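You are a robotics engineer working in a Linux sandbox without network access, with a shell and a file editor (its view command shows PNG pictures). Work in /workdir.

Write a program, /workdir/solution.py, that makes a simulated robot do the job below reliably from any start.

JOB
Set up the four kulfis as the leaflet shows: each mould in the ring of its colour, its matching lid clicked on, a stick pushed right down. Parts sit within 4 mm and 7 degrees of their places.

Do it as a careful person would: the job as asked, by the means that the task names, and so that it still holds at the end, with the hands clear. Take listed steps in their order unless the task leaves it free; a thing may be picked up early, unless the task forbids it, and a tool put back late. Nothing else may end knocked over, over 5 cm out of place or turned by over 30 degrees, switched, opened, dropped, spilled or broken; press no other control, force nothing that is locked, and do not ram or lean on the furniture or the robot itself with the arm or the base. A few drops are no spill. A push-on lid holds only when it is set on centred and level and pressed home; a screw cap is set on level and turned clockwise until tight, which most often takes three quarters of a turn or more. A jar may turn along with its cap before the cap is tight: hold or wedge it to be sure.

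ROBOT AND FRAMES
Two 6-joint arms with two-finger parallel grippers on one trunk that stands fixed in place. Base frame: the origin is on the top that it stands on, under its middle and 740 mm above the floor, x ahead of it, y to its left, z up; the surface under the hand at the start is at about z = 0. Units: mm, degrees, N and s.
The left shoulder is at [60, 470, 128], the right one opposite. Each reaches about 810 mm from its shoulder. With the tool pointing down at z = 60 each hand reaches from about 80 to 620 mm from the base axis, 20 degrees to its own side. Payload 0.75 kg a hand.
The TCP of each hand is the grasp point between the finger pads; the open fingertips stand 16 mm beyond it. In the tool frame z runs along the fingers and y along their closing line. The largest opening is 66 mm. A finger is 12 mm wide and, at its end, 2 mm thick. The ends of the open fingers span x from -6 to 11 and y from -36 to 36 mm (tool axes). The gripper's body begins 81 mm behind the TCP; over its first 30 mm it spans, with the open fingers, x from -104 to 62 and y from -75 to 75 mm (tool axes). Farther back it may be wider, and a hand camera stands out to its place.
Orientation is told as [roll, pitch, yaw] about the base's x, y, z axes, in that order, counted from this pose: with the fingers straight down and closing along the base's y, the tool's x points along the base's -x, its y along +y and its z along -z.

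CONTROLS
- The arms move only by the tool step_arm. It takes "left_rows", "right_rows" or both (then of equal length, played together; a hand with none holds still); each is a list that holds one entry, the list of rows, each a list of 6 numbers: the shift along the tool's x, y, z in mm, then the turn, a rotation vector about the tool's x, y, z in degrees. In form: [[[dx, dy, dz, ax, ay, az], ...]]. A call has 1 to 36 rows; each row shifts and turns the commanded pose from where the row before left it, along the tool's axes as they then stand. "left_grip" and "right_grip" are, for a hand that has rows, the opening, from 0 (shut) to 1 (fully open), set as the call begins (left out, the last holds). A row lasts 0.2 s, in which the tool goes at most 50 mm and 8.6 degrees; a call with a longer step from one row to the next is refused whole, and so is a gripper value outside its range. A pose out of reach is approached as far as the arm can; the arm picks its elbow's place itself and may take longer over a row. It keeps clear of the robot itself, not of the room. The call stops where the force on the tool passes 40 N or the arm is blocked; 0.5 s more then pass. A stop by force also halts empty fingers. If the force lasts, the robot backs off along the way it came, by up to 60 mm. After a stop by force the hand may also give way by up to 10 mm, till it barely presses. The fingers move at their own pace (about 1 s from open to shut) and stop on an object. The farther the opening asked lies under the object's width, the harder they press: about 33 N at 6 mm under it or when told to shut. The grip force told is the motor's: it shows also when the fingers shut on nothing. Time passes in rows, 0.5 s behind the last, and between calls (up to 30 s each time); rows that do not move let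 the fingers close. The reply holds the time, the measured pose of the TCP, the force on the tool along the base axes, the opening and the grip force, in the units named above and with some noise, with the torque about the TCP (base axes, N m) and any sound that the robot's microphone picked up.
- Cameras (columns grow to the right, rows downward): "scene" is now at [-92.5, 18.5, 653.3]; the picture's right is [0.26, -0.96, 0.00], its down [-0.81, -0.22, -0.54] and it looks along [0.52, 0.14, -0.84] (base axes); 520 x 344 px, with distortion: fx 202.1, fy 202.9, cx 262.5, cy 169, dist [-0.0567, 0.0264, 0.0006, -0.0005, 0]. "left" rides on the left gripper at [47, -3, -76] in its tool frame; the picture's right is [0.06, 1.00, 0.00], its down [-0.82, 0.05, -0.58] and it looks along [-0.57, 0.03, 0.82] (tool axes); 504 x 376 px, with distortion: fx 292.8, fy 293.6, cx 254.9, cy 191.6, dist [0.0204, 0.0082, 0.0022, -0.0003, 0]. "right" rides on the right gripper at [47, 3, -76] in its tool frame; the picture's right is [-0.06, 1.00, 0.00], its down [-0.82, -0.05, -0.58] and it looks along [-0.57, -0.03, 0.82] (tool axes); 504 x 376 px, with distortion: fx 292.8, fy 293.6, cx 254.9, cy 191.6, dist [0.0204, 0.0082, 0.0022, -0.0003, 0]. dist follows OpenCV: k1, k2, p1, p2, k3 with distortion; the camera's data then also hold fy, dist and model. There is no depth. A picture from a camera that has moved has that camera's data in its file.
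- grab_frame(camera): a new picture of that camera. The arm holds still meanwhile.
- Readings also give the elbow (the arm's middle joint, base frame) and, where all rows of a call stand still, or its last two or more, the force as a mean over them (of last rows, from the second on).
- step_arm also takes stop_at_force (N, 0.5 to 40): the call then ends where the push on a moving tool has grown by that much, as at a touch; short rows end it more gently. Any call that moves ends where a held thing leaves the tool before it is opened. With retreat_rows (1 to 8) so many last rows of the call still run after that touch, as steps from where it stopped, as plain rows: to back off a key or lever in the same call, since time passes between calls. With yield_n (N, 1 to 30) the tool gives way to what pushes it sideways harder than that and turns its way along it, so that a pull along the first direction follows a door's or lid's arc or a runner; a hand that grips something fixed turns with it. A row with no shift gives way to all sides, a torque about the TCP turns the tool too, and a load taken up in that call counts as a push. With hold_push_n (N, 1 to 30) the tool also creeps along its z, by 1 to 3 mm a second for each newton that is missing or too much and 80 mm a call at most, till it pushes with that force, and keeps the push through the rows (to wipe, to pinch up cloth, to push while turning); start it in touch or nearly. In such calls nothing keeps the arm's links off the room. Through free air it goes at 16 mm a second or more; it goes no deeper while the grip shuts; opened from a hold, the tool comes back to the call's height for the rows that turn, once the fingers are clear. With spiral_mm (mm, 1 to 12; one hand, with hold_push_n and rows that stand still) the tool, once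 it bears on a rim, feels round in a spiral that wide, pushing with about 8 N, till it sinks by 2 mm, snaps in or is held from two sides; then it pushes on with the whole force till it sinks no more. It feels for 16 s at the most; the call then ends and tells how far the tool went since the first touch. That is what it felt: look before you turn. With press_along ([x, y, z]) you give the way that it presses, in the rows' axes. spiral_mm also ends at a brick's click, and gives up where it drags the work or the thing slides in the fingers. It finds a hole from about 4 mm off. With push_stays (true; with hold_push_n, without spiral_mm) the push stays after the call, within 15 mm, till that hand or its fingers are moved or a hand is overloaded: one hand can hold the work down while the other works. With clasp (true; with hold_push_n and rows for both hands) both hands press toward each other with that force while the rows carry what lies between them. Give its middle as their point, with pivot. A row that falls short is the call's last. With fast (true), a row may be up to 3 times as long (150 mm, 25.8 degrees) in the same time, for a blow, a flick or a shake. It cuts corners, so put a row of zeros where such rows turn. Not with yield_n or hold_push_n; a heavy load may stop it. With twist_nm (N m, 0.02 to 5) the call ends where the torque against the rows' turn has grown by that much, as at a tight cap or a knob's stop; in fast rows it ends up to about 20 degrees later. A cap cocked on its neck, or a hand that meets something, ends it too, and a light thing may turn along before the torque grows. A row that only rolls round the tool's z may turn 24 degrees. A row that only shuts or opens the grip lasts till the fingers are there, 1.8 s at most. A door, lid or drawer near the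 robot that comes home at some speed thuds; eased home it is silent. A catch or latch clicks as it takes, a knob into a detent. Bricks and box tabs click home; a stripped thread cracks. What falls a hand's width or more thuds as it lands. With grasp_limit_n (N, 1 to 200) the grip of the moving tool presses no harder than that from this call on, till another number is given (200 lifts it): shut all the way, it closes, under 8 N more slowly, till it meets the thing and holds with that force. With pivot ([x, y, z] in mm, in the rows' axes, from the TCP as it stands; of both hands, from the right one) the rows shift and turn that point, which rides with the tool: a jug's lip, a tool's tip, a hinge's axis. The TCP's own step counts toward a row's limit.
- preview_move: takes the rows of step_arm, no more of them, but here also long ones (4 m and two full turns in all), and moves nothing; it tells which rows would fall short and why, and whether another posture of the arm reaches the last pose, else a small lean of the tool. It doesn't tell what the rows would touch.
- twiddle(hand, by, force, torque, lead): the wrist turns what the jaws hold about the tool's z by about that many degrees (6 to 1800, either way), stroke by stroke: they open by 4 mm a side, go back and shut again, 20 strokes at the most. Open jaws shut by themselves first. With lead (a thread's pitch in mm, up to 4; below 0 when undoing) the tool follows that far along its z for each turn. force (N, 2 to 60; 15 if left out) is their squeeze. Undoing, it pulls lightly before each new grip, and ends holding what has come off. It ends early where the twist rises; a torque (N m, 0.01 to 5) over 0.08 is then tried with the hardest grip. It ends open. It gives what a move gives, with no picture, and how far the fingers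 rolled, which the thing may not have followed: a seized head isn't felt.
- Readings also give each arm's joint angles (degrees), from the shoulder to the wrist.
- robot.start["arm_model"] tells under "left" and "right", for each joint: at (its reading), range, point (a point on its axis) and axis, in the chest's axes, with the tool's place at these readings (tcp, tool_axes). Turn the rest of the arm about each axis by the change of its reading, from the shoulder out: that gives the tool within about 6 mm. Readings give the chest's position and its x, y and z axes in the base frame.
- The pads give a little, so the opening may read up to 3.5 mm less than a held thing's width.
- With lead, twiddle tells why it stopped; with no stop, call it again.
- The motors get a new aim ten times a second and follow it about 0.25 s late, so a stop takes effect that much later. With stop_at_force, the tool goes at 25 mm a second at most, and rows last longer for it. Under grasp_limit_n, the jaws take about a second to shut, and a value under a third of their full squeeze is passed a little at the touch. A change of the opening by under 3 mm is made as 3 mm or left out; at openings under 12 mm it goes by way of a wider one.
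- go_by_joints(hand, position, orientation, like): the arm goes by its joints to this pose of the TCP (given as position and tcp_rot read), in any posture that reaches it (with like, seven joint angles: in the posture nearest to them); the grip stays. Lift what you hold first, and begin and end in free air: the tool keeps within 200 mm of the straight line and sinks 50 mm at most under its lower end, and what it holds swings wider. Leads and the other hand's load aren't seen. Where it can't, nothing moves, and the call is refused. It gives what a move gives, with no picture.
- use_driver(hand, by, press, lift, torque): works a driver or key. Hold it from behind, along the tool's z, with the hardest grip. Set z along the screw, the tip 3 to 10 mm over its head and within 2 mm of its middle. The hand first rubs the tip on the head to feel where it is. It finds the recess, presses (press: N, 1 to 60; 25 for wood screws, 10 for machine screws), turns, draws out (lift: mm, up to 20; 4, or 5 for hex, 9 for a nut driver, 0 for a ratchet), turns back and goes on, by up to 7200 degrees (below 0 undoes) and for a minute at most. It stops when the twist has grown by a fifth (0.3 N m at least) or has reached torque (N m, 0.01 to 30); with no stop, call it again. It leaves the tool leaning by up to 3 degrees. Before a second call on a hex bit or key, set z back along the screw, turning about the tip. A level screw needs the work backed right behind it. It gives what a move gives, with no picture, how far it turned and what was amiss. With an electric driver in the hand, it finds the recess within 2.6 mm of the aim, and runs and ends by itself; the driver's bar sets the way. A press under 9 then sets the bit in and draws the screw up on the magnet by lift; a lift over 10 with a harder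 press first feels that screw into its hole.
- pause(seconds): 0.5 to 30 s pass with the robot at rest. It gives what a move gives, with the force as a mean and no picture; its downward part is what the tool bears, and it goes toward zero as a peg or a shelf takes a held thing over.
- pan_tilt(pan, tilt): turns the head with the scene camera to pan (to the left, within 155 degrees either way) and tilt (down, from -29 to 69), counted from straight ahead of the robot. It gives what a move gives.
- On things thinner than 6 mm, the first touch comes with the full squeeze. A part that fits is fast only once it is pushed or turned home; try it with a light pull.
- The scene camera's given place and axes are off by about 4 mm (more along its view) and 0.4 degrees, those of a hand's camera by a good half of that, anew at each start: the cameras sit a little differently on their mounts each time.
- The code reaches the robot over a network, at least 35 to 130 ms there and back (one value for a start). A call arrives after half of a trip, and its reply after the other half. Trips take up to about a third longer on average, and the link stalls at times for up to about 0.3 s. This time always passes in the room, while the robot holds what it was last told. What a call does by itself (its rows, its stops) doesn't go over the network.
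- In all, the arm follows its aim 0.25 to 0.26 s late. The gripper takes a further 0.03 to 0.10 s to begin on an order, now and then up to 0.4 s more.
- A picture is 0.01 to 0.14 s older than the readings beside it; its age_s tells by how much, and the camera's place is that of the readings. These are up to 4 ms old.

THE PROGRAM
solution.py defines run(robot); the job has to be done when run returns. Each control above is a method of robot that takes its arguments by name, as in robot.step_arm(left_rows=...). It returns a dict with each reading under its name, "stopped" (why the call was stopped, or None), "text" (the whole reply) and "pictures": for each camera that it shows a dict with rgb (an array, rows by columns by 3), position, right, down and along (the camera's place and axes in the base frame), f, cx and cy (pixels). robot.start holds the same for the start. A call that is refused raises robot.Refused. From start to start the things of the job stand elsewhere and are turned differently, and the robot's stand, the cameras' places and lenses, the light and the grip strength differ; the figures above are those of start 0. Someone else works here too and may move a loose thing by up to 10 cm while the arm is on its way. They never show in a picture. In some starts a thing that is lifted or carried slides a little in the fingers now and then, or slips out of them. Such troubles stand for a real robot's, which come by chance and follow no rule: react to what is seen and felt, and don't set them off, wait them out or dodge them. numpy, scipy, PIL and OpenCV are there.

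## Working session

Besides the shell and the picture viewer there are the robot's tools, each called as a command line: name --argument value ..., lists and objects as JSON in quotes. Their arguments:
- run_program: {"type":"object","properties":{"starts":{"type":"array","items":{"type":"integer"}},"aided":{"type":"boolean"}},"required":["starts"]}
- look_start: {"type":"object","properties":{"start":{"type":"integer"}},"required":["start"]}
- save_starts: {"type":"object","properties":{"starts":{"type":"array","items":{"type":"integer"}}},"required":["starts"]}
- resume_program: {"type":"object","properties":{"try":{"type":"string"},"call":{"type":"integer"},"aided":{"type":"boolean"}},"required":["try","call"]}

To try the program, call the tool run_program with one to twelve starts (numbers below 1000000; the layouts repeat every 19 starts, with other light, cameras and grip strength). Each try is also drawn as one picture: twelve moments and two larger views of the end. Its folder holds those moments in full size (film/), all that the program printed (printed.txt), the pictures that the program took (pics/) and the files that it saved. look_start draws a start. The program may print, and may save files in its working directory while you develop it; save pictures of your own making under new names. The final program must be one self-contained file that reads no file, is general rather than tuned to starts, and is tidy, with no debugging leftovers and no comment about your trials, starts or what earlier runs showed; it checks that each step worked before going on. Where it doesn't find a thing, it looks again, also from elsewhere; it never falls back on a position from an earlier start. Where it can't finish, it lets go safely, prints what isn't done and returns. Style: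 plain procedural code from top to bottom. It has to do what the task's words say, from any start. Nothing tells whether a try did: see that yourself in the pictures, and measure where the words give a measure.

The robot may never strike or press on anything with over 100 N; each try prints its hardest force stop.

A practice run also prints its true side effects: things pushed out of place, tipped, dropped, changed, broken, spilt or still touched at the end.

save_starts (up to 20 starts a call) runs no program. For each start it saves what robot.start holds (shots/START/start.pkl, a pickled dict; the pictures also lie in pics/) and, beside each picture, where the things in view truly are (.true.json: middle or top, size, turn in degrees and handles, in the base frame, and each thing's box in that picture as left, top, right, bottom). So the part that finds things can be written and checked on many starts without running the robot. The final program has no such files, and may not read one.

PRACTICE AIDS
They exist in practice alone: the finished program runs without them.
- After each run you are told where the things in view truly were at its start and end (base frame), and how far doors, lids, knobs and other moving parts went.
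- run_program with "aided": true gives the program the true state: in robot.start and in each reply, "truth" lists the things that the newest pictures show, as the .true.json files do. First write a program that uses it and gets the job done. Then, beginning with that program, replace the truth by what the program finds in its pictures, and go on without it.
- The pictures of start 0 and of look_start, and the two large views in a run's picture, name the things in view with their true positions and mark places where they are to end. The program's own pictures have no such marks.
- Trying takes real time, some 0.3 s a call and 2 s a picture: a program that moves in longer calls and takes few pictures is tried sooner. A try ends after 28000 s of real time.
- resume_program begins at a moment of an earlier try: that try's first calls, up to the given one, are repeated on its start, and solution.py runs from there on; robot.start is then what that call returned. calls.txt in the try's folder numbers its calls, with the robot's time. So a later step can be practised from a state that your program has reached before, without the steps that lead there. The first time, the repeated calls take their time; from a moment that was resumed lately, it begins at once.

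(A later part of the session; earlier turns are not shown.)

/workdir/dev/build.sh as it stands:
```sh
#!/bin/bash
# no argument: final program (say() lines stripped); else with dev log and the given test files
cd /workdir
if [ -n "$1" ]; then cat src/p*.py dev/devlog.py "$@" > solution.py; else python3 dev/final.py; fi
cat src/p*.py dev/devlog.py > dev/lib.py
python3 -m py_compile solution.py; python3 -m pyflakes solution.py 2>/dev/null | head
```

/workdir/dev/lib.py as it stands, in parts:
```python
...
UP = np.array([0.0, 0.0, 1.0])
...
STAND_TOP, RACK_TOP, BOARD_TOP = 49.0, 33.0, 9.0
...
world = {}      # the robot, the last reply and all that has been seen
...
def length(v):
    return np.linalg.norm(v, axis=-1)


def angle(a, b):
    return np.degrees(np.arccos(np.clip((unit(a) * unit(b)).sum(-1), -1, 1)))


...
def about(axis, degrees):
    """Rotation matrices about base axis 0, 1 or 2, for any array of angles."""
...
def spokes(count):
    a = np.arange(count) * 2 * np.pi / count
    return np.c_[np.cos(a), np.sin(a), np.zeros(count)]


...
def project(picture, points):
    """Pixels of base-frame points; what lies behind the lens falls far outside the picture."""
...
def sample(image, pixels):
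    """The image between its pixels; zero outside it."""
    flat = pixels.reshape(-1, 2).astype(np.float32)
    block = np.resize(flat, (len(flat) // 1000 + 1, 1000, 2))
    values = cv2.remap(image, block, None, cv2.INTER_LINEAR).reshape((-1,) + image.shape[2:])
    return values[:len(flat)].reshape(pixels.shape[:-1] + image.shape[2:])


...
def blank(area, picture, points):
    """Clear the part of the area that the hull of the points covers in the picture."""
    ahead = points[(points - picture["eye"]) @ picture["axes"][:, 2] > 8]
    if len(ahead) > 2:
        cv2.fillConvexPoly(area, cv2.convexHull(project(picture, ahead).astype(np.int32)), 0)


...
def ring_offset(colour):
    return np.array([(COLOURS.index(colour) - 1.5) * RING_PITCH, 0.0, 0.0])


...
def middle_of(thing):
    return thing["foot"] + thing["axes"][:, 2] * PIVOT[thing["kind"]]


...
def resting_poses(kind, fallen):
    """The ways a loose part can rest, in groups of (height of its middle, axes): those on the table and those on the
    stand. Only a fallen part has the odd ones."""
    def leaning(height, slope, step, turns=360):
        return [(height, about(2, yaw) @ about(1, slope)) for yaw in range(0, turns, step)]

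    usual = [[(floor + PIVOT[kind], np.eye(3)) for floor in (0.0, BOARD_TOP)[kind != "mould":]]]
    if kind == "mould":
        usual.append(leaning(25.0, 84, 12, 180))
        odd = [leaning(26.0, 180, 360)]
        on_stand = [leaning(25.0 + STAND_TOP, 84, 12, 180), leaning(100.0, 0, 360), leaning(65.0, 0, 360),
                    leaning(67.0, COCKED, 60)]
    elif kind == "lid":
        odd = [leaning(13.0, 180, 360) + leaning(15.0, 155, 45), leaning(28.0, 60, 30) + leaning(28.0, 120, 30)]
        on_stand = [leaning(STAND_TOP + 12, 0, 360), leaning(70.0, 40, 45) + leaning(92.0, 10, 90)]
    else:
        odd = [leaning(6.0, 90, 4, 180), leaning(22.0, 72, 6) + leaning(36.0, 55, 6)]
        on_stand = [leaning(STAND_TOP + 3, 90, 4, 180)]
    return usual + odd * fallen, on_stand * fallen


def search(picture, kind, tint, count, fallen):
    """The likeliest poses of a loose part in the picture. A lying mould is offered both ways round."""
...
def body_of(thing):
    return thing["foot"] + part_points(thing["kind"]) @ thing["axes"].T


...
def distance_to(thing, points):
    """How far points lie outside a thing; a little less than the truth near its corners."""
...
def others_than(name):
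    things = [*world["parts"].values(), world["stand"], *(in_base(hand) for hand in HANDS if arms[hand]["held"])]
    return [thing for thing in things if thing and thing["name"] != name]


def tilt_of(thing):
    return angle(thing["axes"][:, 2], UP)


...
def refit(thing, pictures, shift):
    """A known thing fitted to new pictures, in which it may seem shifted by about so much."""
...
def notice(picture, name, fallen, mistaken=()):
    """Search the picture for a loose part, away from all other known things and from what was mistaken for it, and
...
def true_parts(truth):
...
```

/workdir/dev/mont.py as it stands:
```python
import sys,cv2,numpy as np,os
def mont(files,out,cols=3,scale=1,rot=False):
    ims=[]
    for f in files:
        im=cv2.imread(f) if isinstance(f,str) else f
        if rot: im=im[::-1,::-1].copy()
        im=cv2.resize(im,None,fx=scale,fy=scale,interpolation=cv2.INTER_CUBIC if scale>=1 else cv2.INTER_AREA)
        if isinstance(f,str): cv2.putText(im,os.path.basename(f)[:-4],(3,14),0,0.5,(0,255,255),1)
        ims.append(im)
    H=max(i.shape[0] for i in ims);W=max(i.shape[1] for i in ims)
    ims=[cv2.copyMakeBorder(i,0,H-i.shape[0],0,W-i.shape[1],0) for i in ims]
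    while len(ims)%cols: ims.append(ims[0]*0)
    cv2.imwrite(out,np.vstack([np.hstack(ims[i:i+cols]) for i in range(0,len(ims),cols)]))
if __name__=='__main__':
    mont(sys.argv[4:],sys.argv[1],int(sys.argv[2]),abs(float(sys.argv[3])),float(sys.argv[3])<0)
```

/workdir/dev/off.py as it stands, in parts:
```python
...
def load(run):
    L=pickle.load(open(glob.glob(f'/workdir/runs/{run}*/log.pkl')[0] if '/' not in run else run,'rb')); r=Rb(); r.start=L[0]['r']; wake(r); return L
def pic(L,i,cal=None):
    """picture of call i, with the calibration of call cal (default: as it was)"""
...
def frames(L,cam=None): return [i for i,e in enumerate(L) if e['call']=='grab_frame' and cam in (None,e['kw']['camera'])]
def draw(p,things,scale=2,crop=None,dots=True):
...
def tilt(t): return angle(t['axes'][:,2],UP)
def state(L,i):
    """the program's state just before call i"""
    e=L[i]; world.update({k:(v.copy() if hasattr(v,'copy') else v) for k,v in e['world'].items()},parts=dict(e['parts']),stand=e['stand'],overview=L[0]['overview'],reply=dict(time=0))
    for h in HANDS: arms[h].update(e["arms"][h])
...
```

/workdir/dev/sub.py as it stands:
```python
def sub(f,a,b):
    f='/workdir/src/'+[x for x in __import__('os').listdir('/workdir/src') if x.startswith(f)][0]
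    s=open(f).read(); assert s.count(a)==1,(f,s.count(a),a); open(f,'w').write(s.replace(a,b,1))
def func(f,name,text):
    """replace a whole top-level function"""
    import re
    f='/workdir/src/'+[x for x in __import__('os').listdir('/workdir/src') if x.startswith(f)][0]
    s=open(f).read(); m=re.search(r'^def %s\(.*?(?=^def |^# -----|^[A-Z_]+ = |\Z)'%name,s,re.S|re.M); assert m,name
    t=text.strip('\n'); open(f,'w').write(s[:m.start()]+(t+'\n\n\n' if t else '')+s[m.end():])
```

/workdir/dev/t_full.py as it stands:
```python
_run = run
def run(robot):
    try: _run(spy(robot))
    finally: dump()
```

View /workdir/v/a.png

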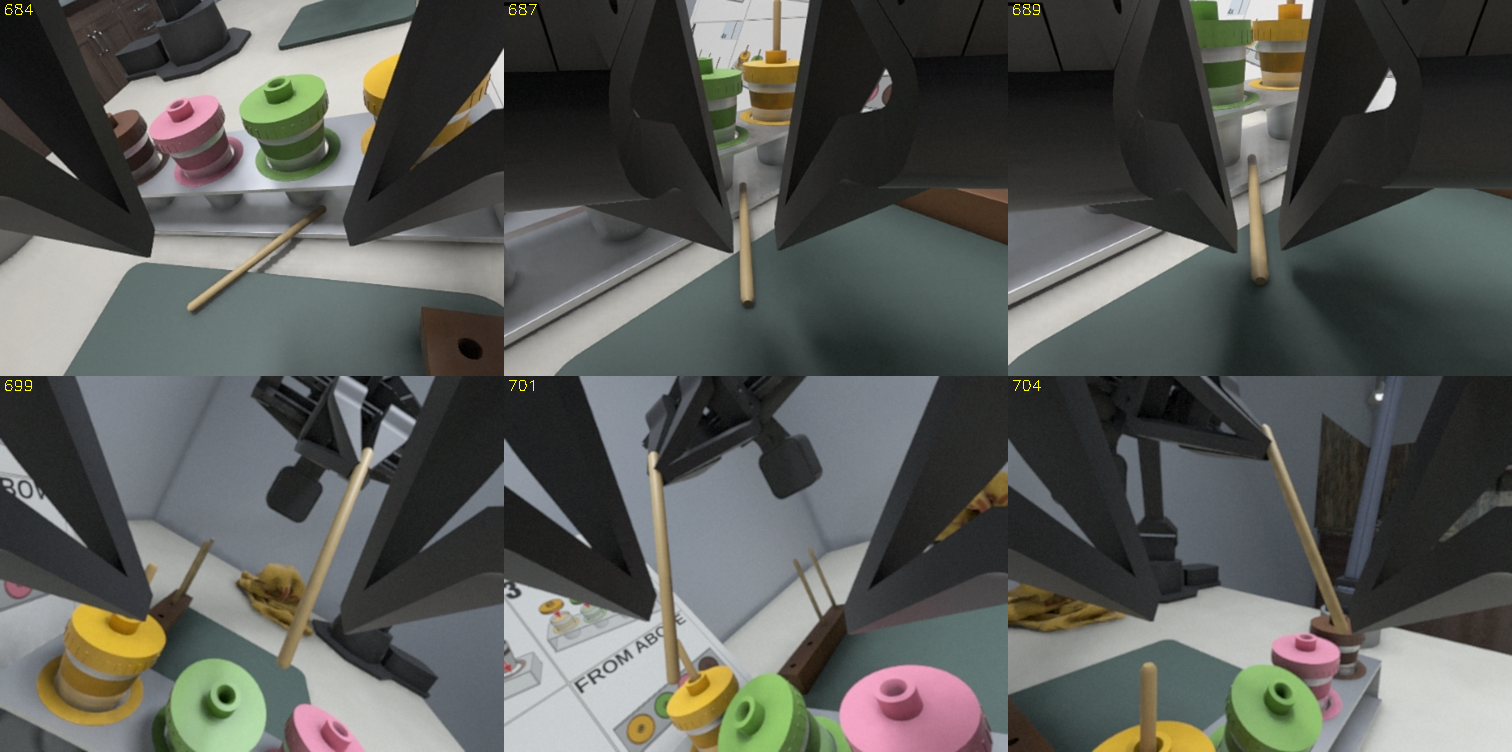

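```bash
cd /workdir && awk '/===== .*mould.*pink/{f=1} f{print; n++} n>34{exit}' runs/032_start69/log.txt | cut -c1-200; ./py - <<'E'
from off import *
L=load('runs/032_start69/log.pkl')
sel=[]
for i in frames(L):
    if 120<i<480:
        p=pic(L,i); t=p['truth']
        ms=[x for x in (t.values() if isinstance(t,dict) else t) if x['kind']=='mould' and x['tint']=='pink']
        if ms:
            u=project(p,middle_of(ms[0])); d=length(middle_of(ms[0])-p['eye'])
            if 20<u[0]<484 and 20<u[1]<356 and d<420 and sample(p['open'],u[None])[0]>0.5: sel.append((i,p,ms[0],d))
print([(i,int(d)) for i,p,m,d in sel]); m=sel[-1][2]; print(m['foot'],m['axes'][:,2], world['stand']['foot'], world['stand']['axes'][:,0], world['leaflet'])
mont([draw(p,[m],2,crop=75,dots=False) for i,p,m,d in sel[:20]],'v/a.png',5,1)
E
```

```text
#106 t192 ===== ('mould', 'pink') pink
#110 t199 route ('mould', 'pink') [255.71 359.31   9.14] tilt 1 0.0 left 0  seat None
#113 t203   pick look 50.0 [-0.54 -0.05  0.9 ] tilt 0.9 0.87 76
#115 t204   pick look 18.0 [-0.94  0.14 -0.01] tilt 0.4 0.77 120
#119 t210   gripped 45.2 [0.6  0.   0.94]
#121 t214 DROP ('mould', 'pink') row 8 of 14 [348.71 193.77 141.34] tilt 0
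   !! #122 step_arm None {'heard': 'thud, thud'}
#124 t219 NOT IN -52.5
#124 t219 LOST ('mould', 'pink') 0.0
#126 t222   anchor stand [ 0.41 -0.21  0.15] 0.9537815126050421 238 sight [ 0.28  0.79 -0.54] 244
#126 t222   inspect ('mould', 'pink') [6.12 3.19 2.49] tilt 10.0 0.20 119
#129 t232   anchor stand [0.13 0.76 0.52] 0.9792746113989638 193 sight [-0.48  0.73 -0.49] 266
#129 t232   inspect ('mould', 'pink') [0.32 0.59 0.78] tilt 13.3 0.25 116
#132 t244   anchor stand [-0.06  0.47  0.02] 0.9323671497584541 207 sight [ 0.62  0.27 -0.74] 315
#132 t244   inspect ('mould', 'pink') [-8.6  -3.32  0.61] tilt 14.7 0.21 113
#134 t249   anchor stand [ 0.4  -0.21  0.48] 0.8846153846153846 260 sight [ 0.1   0.84 -0.53] 290
#134 t249   inspect ('mould', 'pink') [4.87 2.99 2.1 ] tilt 16.3 0.22 120
#134 t249 ===== ('mould', 'pink') pink
#244 t412 NOTFOUND ('mould', 'pink') true [([429.0, 93.0, 20.0], 84)]
#244 t412 ===== ('mould', 'green') green
#246 t415 route ('mould', 'green') [385.18 301.13   8.03] tilt 1 0.0 left 0  seat None
#249 t418   pick look 50.0 [ 0.6  -0.36  0.84] tilt 0.1 0.80 113
#251 t420   pick look 18.0 [-1.06  0.09  0.66] tilt 0.1 0.70 118
#255 t425   gripped 44.4 [0.37 0.   0.29]
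#257 t429 DROP ('mould', 'green') row 7 of 11 [336.51 166.19 108.61] tilt 0
   !! #258 step_arm None {'heard': 'thud'}
#260 t434 NOT IN -52.5
#260 t434 LOST ('mould', 'green') 0.0
#262 t438   anchor stand [ 0.41 -0.33 -0.71] 0.9620253164556962 316 sight [ 0.44  0.7  -0.57] 270
#262 t438   inspect ('mould', 'green') [2.91 2.33 1.98] tilt 14.9 0.20 119
#264 t446   anchor stand [0.69 0.46 1.2 ] 0.9682539682539683 189 sight [-0.44  0.66 -0.61] 297
#264 t446   inspect ('mould', 'green') [-3.79 -0.93  1.34] tilt 13.8 0.21 120
#267 t457   anchor stand [ 0.23 -0.36 -0.57] 0.9719298245614035 285 sight [ 0.63  0.34 -0.69] 337
#267 t457   inspect ('mould', 'green') [ 4.63 -3.71  1.57] tilt 13.7 0.18 119
#270 t467   anchor stand [ 0.28 -0.14 -0.23] 0.9857142857142858 210 sight [ 0.01  0.81 -0.59] 255
[(126, 287), (132, 391), (134, 316), (138, 369), (140, 336), (192, 356), (194, 339), (262, 325), (267, 411), (274, 408), (278, 265), (280, 263), (297, 243), (300, 302), (311, 281), (363, 330), (367, 381), (369, 335), (421, 363), (423, 338), (475, 371), (477, 339)]
[451.25 125.98  15.82] [-0.56 -0.82  0.1 ] [331.01  90.68  -0.  ] [ 0.77 -0.63  0.  ] {'foot': array([470.,   0.,   0.]), 'half': 500.0}
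```

View /workdir/v/a.png

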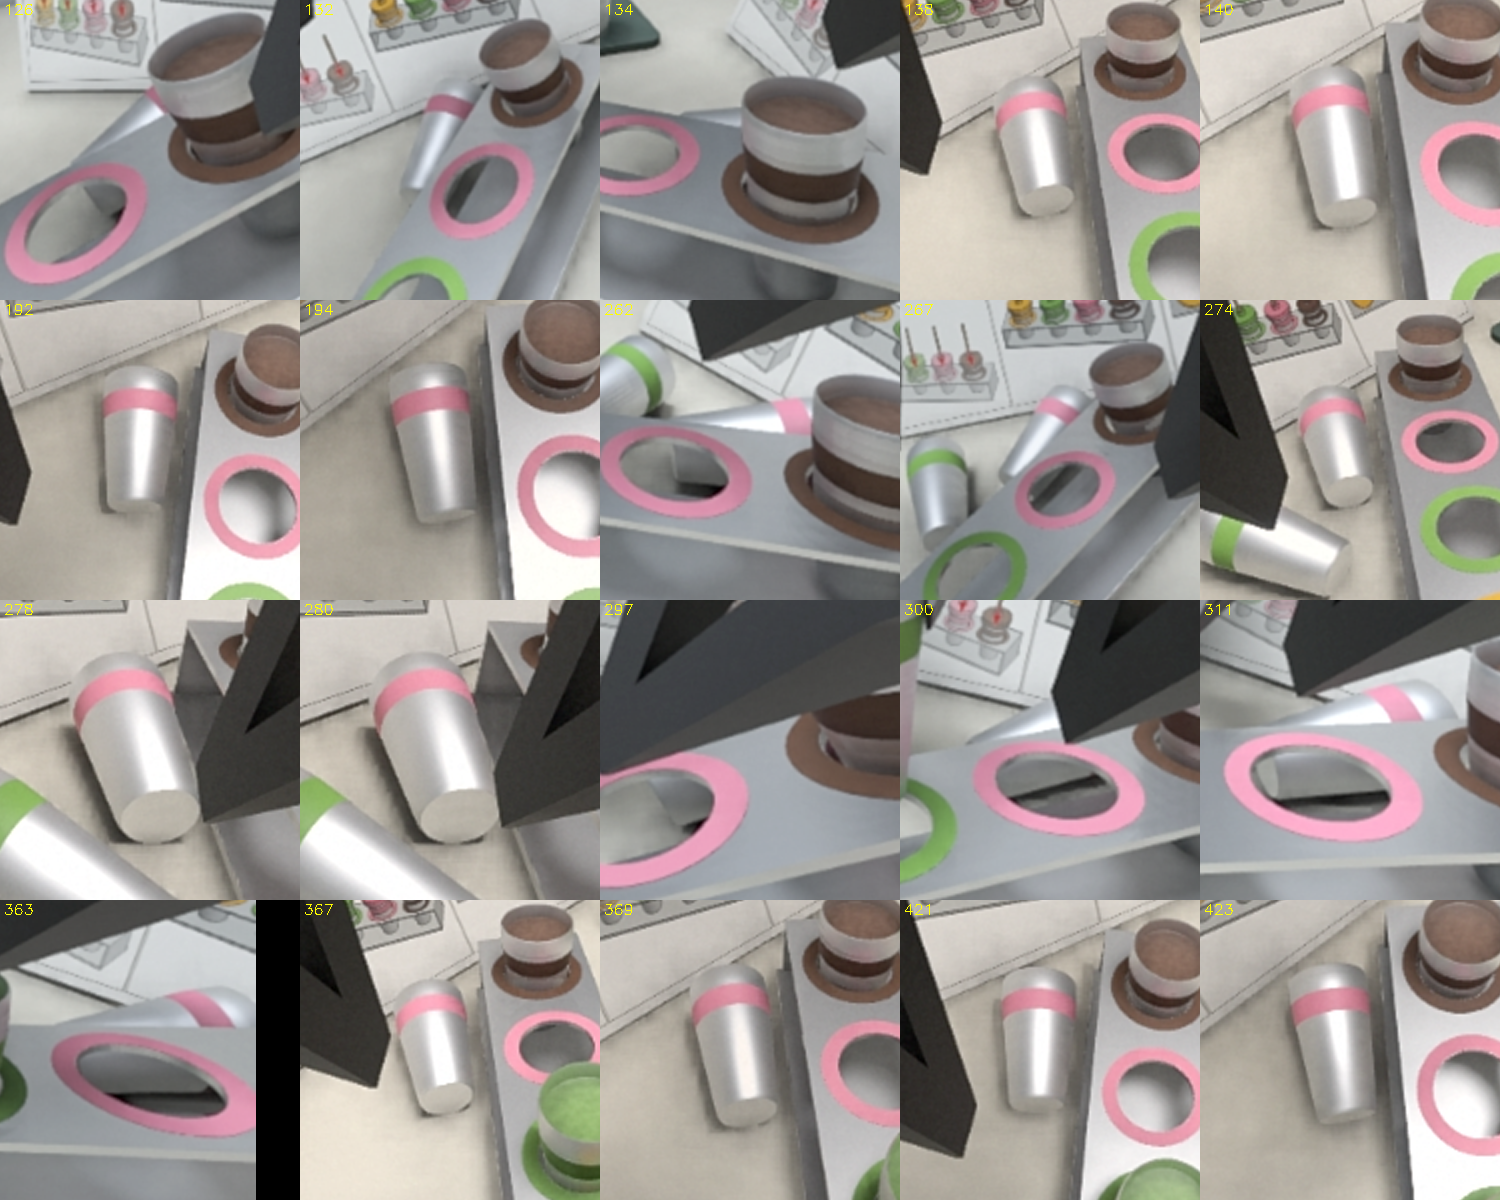

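```bash
cd /workdir && ./py - <<'E'
from off import *
L=load('runs/032_start69/log.pkl')
name=('mould','pink')
ims=[]
for i in (138,140,192,194,274,367,369,423):
    state(L,i); p=pic(L,i); t=p['truth']
    m=[x for x in (t.values() if isinstance(t,dict) else t) if x['kind']=='mould' and x['tint']=='pink'][0]
    f=refit(dict(m,name=name),[p],7.0)
    print(i,'from truth',(middle_of(f)-middle_of(m)).round(1),round(f['support'],2),f['seen'])
    for g in search(p,'mould','pink',3,True):
        if length(middle_of(g)-middle_of(m))<40:
            h=refit(dict(g,name=name),[p],7.0)
            print('    guess',(middle_of(g)-middle_of(m)).round(0),round(angle(g['axes'][:,2],m['axes'][:,2])),round(g['score'],2),'->',round(h['support'],2),h['seen'],round(angle(h['axes'][:,2],m['axes'][:,2])))
    ims.append(draw(p,[f],4,crop=45))
mont(ims,'v/a.png',4,1)
E
```

```text
138 from truth [9.8 2.9 0.9] 0.22 117
    guess [-27. -22.   3.] 123 0.79 -> 0.0 11 123
    guess [37. 14.  3.] 123 0.71 -> 0.34 134 121
    guess [-27. -22.   3.] 56 0.79 -> 0.43 43 58
    guess [37. 14.  3.] 56 0.71 -> 0.31 163 51
140 from truth [  4.9 -12.2   1.8] 0.22 88
    guess [-35. -18.   3.] 123 0.88 -> 0.52 22 118
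    guess [33. 14.  3.] 123 0.75 -> 0.33 136 124
    guess [-35. -18.   3.] 56 0.88 -> 0.59 41 56
    guess [33. 14.  3.] 56 0.75 -> 0.38 165 72
192 from truth [ 8.5  5.2 -0. ] 0.18 113
    guess [-35.  -2.   3.] 166 0.85 -> 0.38 56 155
    guess [37. 14.  3.] 123 0.7 -> 0.53 165 99
    guess [-35.  -2.   3.] 8 0.85 -> 0.32 65 3
    guess [37. 14.  3.] 56 0.7 -> 0.39 165 71
194 from truth [ 7.1  6.8 -0.4] 0.15 114
    guess [-35. -18.   3.] 123 0.82 -> 0.0 12 123
    guess [-35. -18.   3.] 56 0.82 -> 0.58 38 67
274 from truth [9.7 5.7 1.7] 0.28 86
    guess [-27. -22.   3.] 123 0.79 -> 0.0 10 123
    guess [-27. -22.   3.] 56 0.79 -> 0.42 42 55
367 from truth [9.5 4.1 1.2] 0.24 85
    guess [37. 14.  3.] 123 0.92 -> 0.32 110 121
    guess [-27. -22.   3.] 123 0.85 -> 0.0 11 123
    guess [37. 14.  3.] 56 0.92 -> 0.36 116 49
    guess [-27. -22.   3.] 56 0.85 -> 0.51 44 58
369 from truth [  2.3 -11.    1.3] 0.25 85
    guess [-35. -18.   3.] 123 0.87 -> 0.52 22 118
    guess [-35. -18.   3.] 56 0.87 -> 0.52 45 55
423 from truth [ 6.3  6.1 -0.3] 0.13 114
    guess [-31. -10.   3.] 146 0.81 -> 0.4 42 133
    guess [-31. -10.   3.] 32 0.81 -> 0.42 54 32
```

View /workdir/v/a.png

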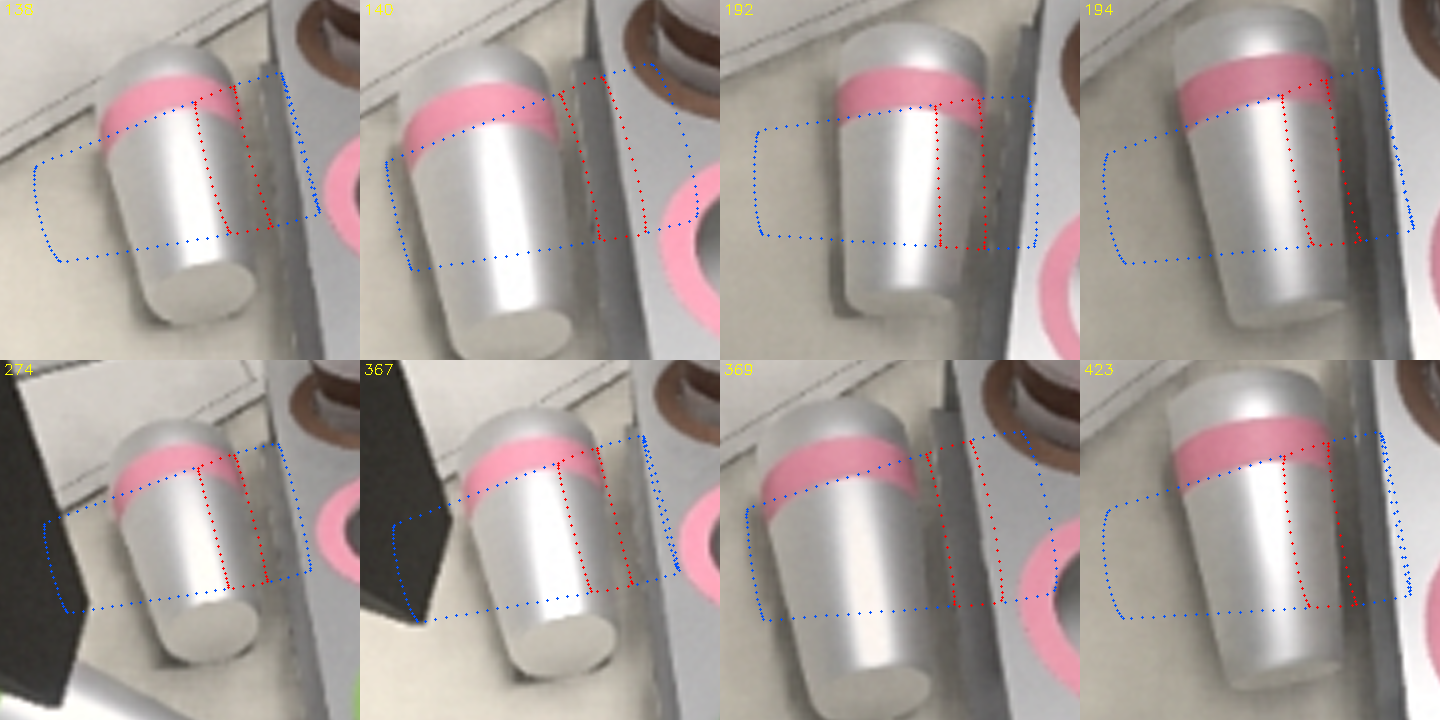

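```bash
cd /workdir && ./py - <<'E'
from off import *
L=load('runs/032_start69/log.pkl')
name=('mould','pink')
ims=[]
for i in (138,192,367):
    state(L,i); p=pic(L,i)
    stand=world['stand']; area=p['open'].copy()
    ring = ring_offset('pink') + spokes(12) * 32 + UP * STAND_TOP
    blank(area, p, stand["foot"] + ring @ stand["axes"].T)
    for other in others_than(name):
        if other is not stand: blank(area,p,body_of(other))
    print(i, world['leaflet'], notice(p,name,True), stand['foot'], stand['axes'][:,0])
    world['parts'].pop(name,None)
    for g in search(dict(p,open=area),'mould','pink',3,True):
        if length((middle_of(g)-[440,80,20])[:2])<50:
            h=refit(dict(g,name=name),[p],7.0)
            print('    guess',middle_of(g).round(0),g['axes'][:,2].round(2),round(g['score'],2),'->',round(h['support'],2),h['seen'],middle_of(h).round(0),h['axes'][:,2].round(2),[round(float(distance_to(o,middle_of(h)))) for o in others_than(name) if distance_to(o,middle_of(h))<30])
            if tilt_of(g)>45: ims.append(draw(p,[h],3,crop=50))
mont(ims[:15],'v/a.png',5,1)
E
```

```text
138 {'foot': array([497.57,  69.37,   0.  ]), 'half': 222.0} False [330.38  91.47   0.  ] [ 0.77 -0.64  0.  ]
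    guess [444.  84.  58.] [0. 0. 1.] 0.52 -> 0.3 163 [445.  79.  59.] [0.01 0.01 1.  ] [23]
    guess [444. 108.  67.] [0. 0. 1.] 0.44 -> 0.26 162 [444.  95.  67.] [ 0.   -0.01  1.  ] []
    guess [456.  92.  25.] [0.99 0.   0.1 ] 0.71 -> 0.34 134 [450.  90.  24.] [ 1.   -0.05  0.02] []
    guess [412.  52.  25.] [0.8  0.58 0.1 ] 0.44 -> 0.45 35 [409.  49.  25.] [0.73 0.68 0.08] [9, -22]
    guess [476.  64.  25.] [0.1  0.99 0.1 ] 0.39 -> 0.23 129 [468.  67.  22.] [0.13 0.98 0.16] [29]
    guess [472.  64.  26.] [ 0.  0. -1.] 0.8 -> 0.28 164 [482.  63.  28.] [ 0.1  -0.09 -0.99] []
    guess [488.  84.  26.] [ 0.  0. -1.] 0.62 -> 0.3 164 [488.  75.  27.] [ 0.08 -0.17 -0.98] []
    guess [456.  92.  25.] [-0.99  0.    0.1 ] 0.71 -> 0.31 163 [452.  90.  24.] [-0.99 -0.08  0.11] []
    guess [412.  52.  25.] [-0.8  -0.58  0.1 ] 0.44 -> 0.42 53 [412.  45.  26.] [-0.78 -0.62  0.1 ] [5, -23]
    guess [476.  64.  25.] [-0.1  -0.99  0.1 ] 0.39 -> 0.11 155 [480.  57.  27.] [-0.16 -0.99  0.05] [29]
192 {'foot': array([497.57,  69.37,   0.  ]), 'half': 222.0} False [330.38  91.47   0.  ] [ 0.77 -0.64  0.  ]
    guess [440.  72.  58.] [0. 0. 1.] 0.33 -> 0.27 151 [444.  71.  59.] [-0.01 -0.02  1.  ] [17]
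    guess [452.  96.  67.] [0. 0. 1.] 0.31 -> 0.21 156 [454.  89.  67.] [-0.01 -0.    1.  ] []
    guess [456.  92.  25.] [0.99 0.   0.1 ] 0.7 -> 0.53 165 [452.  90.  22.] [ 0.91 -0.41  0.06] []
    guess [400.  64.  25.] [0.8  0.58 0.1 ] 0.37 -> 0.36 42 [398.  64.  25.] [0.84 0.53 0.14] [27, -18]
    guess [460.  64.  25.] [0.31 0.95 0.1 ] 0.33 -> 0.24 116 [465.  62.  25.] [ 0.34  0.94 -0.05] [23]
    guess [472.  76.  26.] [ 0.  0. -1.] 0.77 -> 0.23 162 [477.  75.  25.] [ 0.02 -0.04 -1.  ] []
    guess [456.  56.  26.] [ 0.  0. -1.] 0.49 -> 0.27 136 [460.  55.  26.] [ 0.01 -0.04 -1.  ] [15]
    guess [484. 100.  26.] [ 0.  0. -1.] 0.31 -> 0.13 162 [488. 103.  27.] [ 0.17  0.03 -0.98] []
    guess [412.  88.  74.] [-0.91  0.4   0.1 ] 0.26 -> 0.21 160 [410.  84.  74.] [-0.86  0.47  0.19] [25]
    guess [456.  92.  25.] [-0.99  0.    0.1 ] 0.7 -> 0.39 165 [453.  92.  23.] [-0.97  0.25 -0.03] []
    guess [400.  64.  25.] [-0.8  -0.58  0.1 ] 0.37 -> 0.44 59 [399.  55.  25.] [-0.76 -0.62  0.18] [18, -24]
    guess [460.  64.  25.] [-0.31 -0.95  0.1 ] 0.33 -> 0.31 130 [464.  68.  25.] [-0.25 -0.95  0.2 ] [27]
    guess [412.  88.  74.] [ 0.91 -0.4   0.1 ] 0.26 -> 0.19 164 [412.  90.  73.] [ 0.91 -0.42 -0.03] [24]
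367 {'foot': array([497.57,  69.37,   0.  ]), 'half': 222.0} False [331.01  90.68  -0.  ] [ 0.77 -0.63  0.  ]
    guess [440. 108.  67.] [0. 0. 1.] 0.62 -> 0.24 110 [443. 103.  66.] [ 0. -0.  1.] []
    guess [444.  84.  58.] [0. 0. 1.] 0.53 -> 0.3 163 [445.  79.  57.] [-0.  0.  1.] [23]
    guess [420.  84.  67.] [0. 0. 1.] 0.34 -> 0.28 144 [421.  77.  68.] [0.01 0.   1.  ] [19]
    guess [456.  92.  25.] [0.99 0.   0.1 ] 0.92 -> 0.32 110 [449.  90.  23.] [ 1.   -0.06 -0.04] []
    guess [476.  64.  25.] [0.1  0.99 0.1 ] 0.39 -> 0.22 126 [467.  67.  24.] [0.13 0.99 0.07] [28]
    guess [484.  80.  26.] [ 0.  0. -1.] 0.97 -> 0.36 113 [491.  73.  26.] [ 0.14 -0.17 -0.98] []
    guess [468.  56.  26.] [ 0.  0. -1.] 0.7 -> 0.35 145 [471.  52.  27.] [-0.05 -0.05 -1.  ] [19]
    guess [416.  84.  67.] [-0.1  -0.18  0.98] 0.4 -> 0.3 158 [421.  84.  69.] [ 0.05 -0.21  0.98] [20]
    guess [456.  92.  25.] [-0.99  0.    0.1 ] 0.92 -> 0.36 116 [451.  90.  23.] [-0.97 -0.11  0.2 ] []
    guess [476.  64.  25.] [-0.1  -0.99  0.1 ] 0.39 -> 0.16 95 [477.  61.  26.] [-0.18 -0.98  0.09] [29]
```

View /workdir/v/a.png

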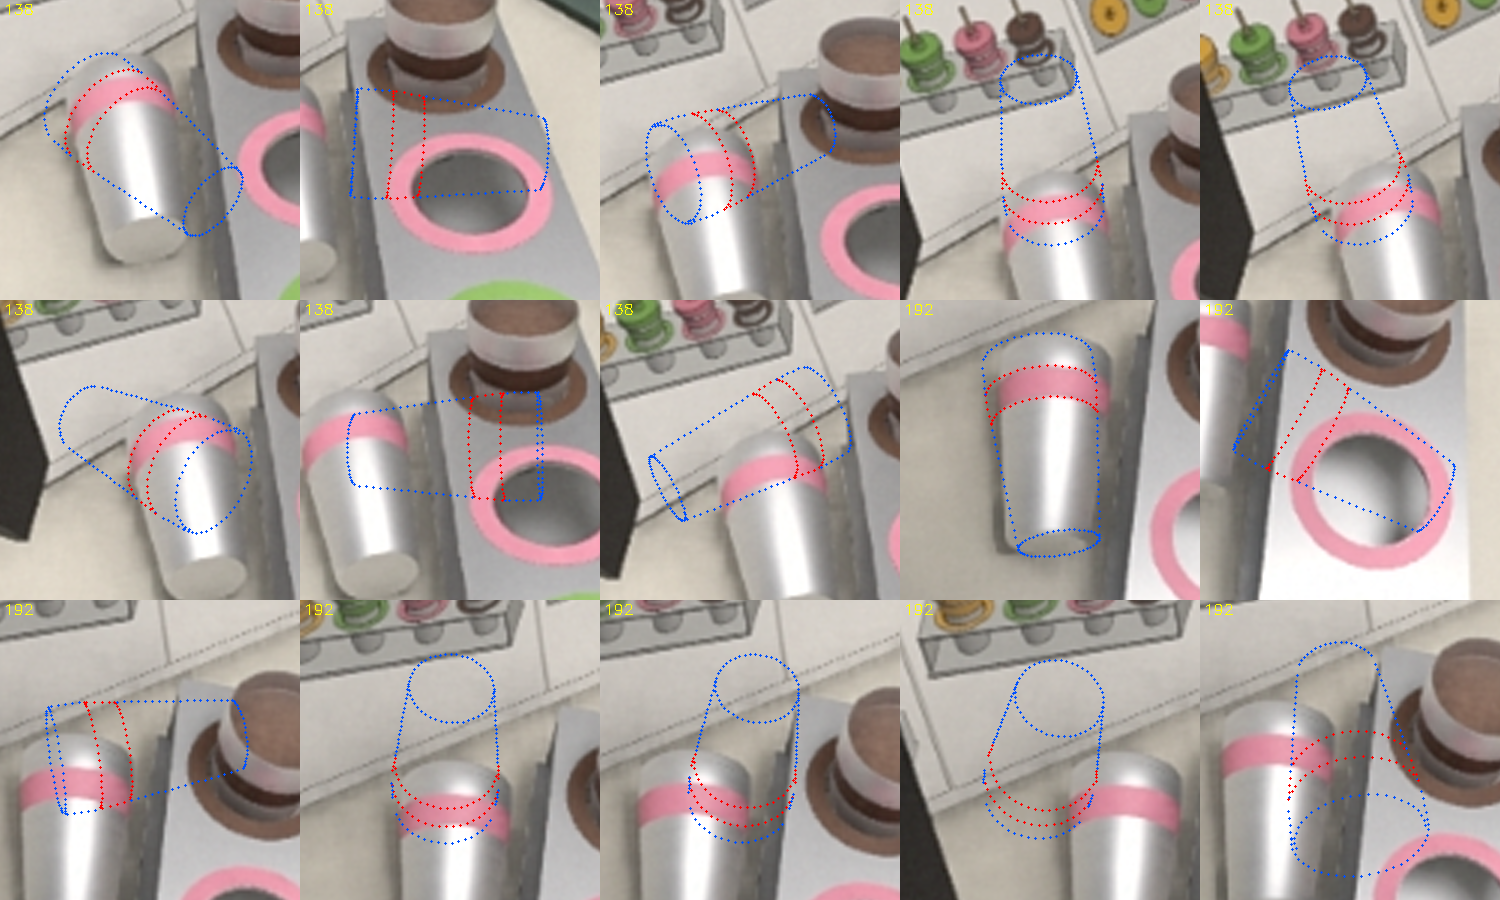

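```bash
cd /workdir && cp -r src dev/old/src_032 && cat > dev/t_lying.py <<'E'
from off import *
import sys,time
tot=hit=bad=0; t0=time.time()
for run in sorted(glob.glob('runs/032_start*/log.pkl')):
    L=load(run); n=h=b=0; seen=0
    for i in frames(L):
        e=L[i]
        if e['kw']['camera']=='scene' or not e['stand']: continue
        ms=[x for x in (lambda t: t.values() if isinstance(t,dict) else t)(true_parts(e['r'].get('truth',[]))) if x['kind']=='mould' and tilt(x)>70 and middle_of(x)[2]<35]
        for m in ms:
            name=('mould',m['tint'])
            if name in e['parts'] or any(a['held'] and a['held']['name']==name for a in e['arms'].values()): continue
            state(L,i); p=pic(L,i); c=m['foot']+m['axes'][:,2]*40
            u=project(p,c); d=length(c-p['eye'])
            if not(30<u[0]<474 and 30<u[1]<346 and d<430 and sample(p['open'],u[None])[0]>0.5) or n>=14: continue
            n+=1
            if notice(p,name,True):
                f=world['parts'][name]
                if length(f['foot']+f['axes'][:,2]*40-c)<18: h+=1
                else: b+=1
    print(run[5:16],n,h,b,flush=True); tot+=n; hit+=h; bad+=b
print(tot,hit,bad,time.time()-t0)
E
dev/build.sh dev/t_full.py; ./py dev/t_lying.py
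./py - <<'E'
from sub import *
sub('p3','usual.append(leaning(25.0, 84, 12, 180))','usual.append(leaning(25.0, 84, 12))')
sub('p3','leaning(25.0 + STAND_TOP, 84, 12, 180)','leaning(25.0 + STAND_TOP, 84, 12)')
E
dev/build.sh dev/t_full.py; ./py dev/t_lying.py
```

```text
032_start61 14 5 0
032_start63 0 0 0
032_start65 4 1 2
032_start66 4 3 0
032_start67 2 2 0
032_start68 4 4 0
032_start69 14 3 0
032_start70 3 3 0
032_start72 3 3 0
032_start73 14 11 1
032_start74 5 3 0
032_start75 4 2 0
71 40 3 107.65770292282104
032_start61 14 5 0
032_start63 0 0 0
032_start65 4 1 1
032_start66 4 3 0
032_start67 2 2 0
032_start68 4 4 0
032_start69 14 9 0
032_start70 3 3 0
032_start72 3 3 0
032_start73 14 11 1
032_start74 5 3 0
032_start75 4 2 0
71 46 2 89.24536848068237
```

```bash
cd /workdir && ./py - <<'E'
from off import *
L=load('runs/032_start65/log.pkl')
sel=[]
for i in frames(L):
    if 430<i<650:
        p=pic(L,i); t=p['truth']
        ms=[x for x in (t.values() if isinstance(t,dict) else t) if x['kind']=='lid' and x['tint']=='brown']
        if ms:
            u=project(p,middle_of(ms[0])); d=length(middle_of(ms[0])-p['eye'])
            if 20<u[0]<484 and 20<u[1]<356 and d<420 and sample(p['open'],u[None])[0]>0.5: sel.append((i,p,ms[0],d))
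print([(i,int(d)) for i,p,m,d in sel]); m=sel[-1][2]; print(m['foot'],m['axes'][:,2])
mont([draw(p,[m],2,crop=75,dots=False) for i,p,m,d in sel[:10]],'v/a.png',5,1)
E
```

```text
[(435, 313), (437, 329), (488, 316), (490, 330), (493, 401), (560, 335), (599, 401), (616, 333)]
[405.35 -76.6   23.1 ] [-0.13 -0.51  0.85]
```

View /workdir/v/a.png

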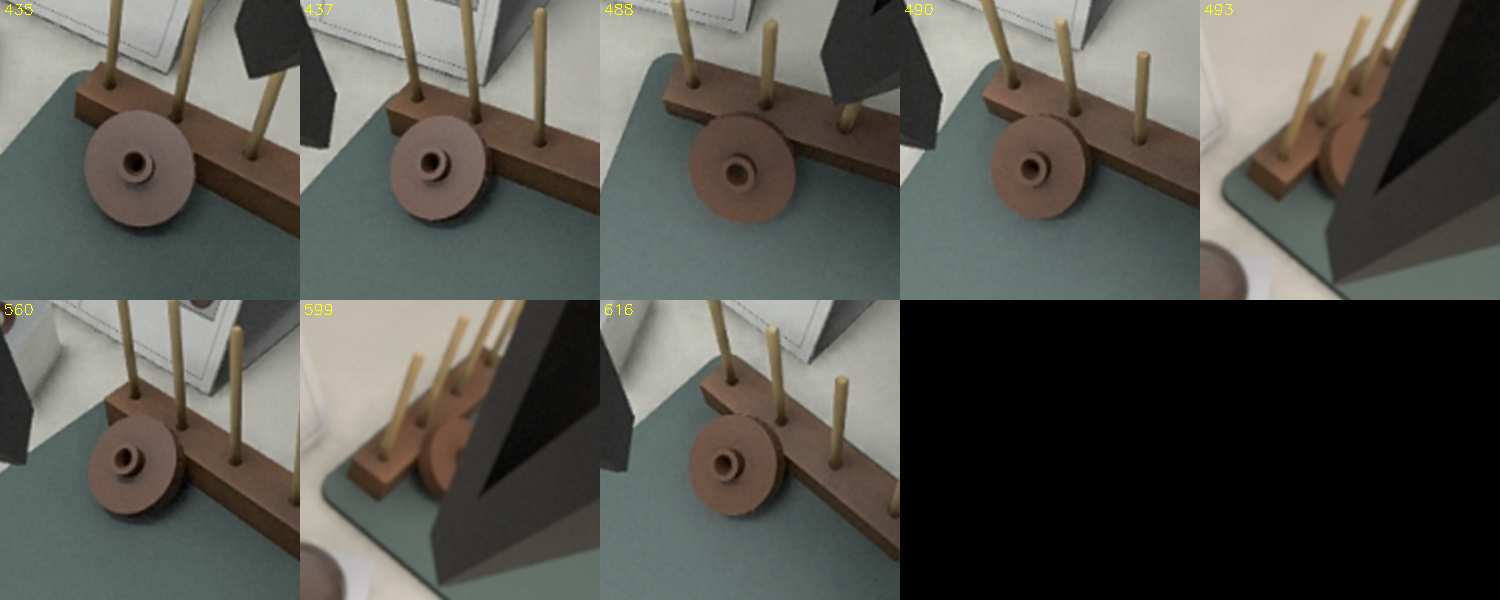

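```bash
cd /workdir && cat > dev/t_lid65.py <<'E'
from off import *
L=load('runs/032_start65/log.pkl')
name=('lid','brown'); ims=[]
for i in (435,437,488,490,560,616):
    state(L,i); p=pic(L,i); t=p['truth']
    m=[x for x in (t.values() if isinstance(t,dict) else t) if x['kind']=='lid' and x['tint']=='brown'][0]
    best=max((refit(dict(m,name=name,axes=a,foot=middle_of(m)-a[:,2]*12),[p],7.0) for a in [about(2,y)@about(1,32) for y in range(0,360,30)]),key=proof)
    print(i,'best',round(best['support'],2),best['seen'],middle_of(best).round(0),best['axes'][:,2].round(2),'notice',notice(p,name,True)); world['parts'].pop(name,None)
    for g in search(p,'lid','brown',3,True):
        if length(middle_of(g)-middle_of(m))<35:
            h=refit(dict(g,name=name),[p],7.0)
            print('    guess',middle_of(g).round(0),g['axes'][:,2].round(2),round(g['score'],2),'->',round(h['support'],2),h['seen'],h['axes'][:,2].round(2))
    ims.append(draw(p,[best],4,crop=40))
mont(ims,'v/a.png',3,1)
E
./py dev/t_lid65.py
```

```text
435 best 0.56 109 [393. -82.  30.] [-0.38 -0.27  0.88] notice False
437 best 0.28 133 [396. -82.  29.] [ 0.02 -0.52  0.85] notice False
    guess [388. -84.  21.] [0. 0. 1.] 0.53 -> 0.42 127 [-0.41 -0.06  0.91]
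    guess [392. -80.  15.] [-0.3   0.3  -0.91] 0.66 -> 0.27 162 [-0.08  0.25 -0.97]
488 best 0.7 126 [392. -81.  35.] [-0.52 -0.    0.85] notice False
    guess [396. -76.  21.] [0. 0. 1.] 0.7 -> 0.56 96 [-0.21 -0.02  0.98]
    guess [392. -84.  15.] [-0.42  0.   -0.91] 0.74 -> 0.4 159 [-0.2  -0.06 -0.98]
    guess [392. -84.  28.] [ 0.87  0.   -0.5 ] 0.82 -> 0.33 163 [ 0.91  0.03 -0.42]
490 best 0.66 128 [392. -82.  34.] [-0.52 -0.02  0.85] notice False
    guess [396. -80.  21.] [0. 0. 1.] 0.7 -> 0.57 111 [-0.23 -0.06  0.97]
    guess [392. -80.  15.] [-0.3   0.3  -0.91] 0.76 -> 0.44 138 [ 0.11  0.26 -0.96]
    guess [392. -80.  28.] [ 0.75  0.43 -0.5 ] 0.76 -> 0.33 159 [ 0.59  0.34 -0.73]
560 best 0.21 129 [405. -87.  34.] [ 0.05 -0.58  0.82] notice False
    guess [392. -80.  21.] [0. 0. 1.] 0.63 -> 0.57 131 [-0.43 -0.04  0.9 ]
    guess [392. -76.  15.] [-0.3   0.3  -0.91] 0.69 -> 0.33 162 [-0.16  0.28 -0.95]
    guess [388. -84.  28.] [ 0.75  0.43 -0.5 ] 0.74 -> 0.3 155 [ 0.64  0.38 -0.67]
616 best 0.68 131 [391. -82.  34.] [-0.52 -0.01  0.86] notice False
    guess [396. -76.  21.] [0. 0. 1.] 0.7 -> 0.48 120 [-0.22 -0.12  0.97]
    guess [392. -80.  15.] [-0.3   0.3  -0.91] 0.75 -> 0.39 139 [ 0.    0.32 -0.95]
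    guess [388. -84.  28.] [-0.75 -0.43  0.5 ] 0.76 -> 0.66 130 [-0.54 -0.08  0.84]
```

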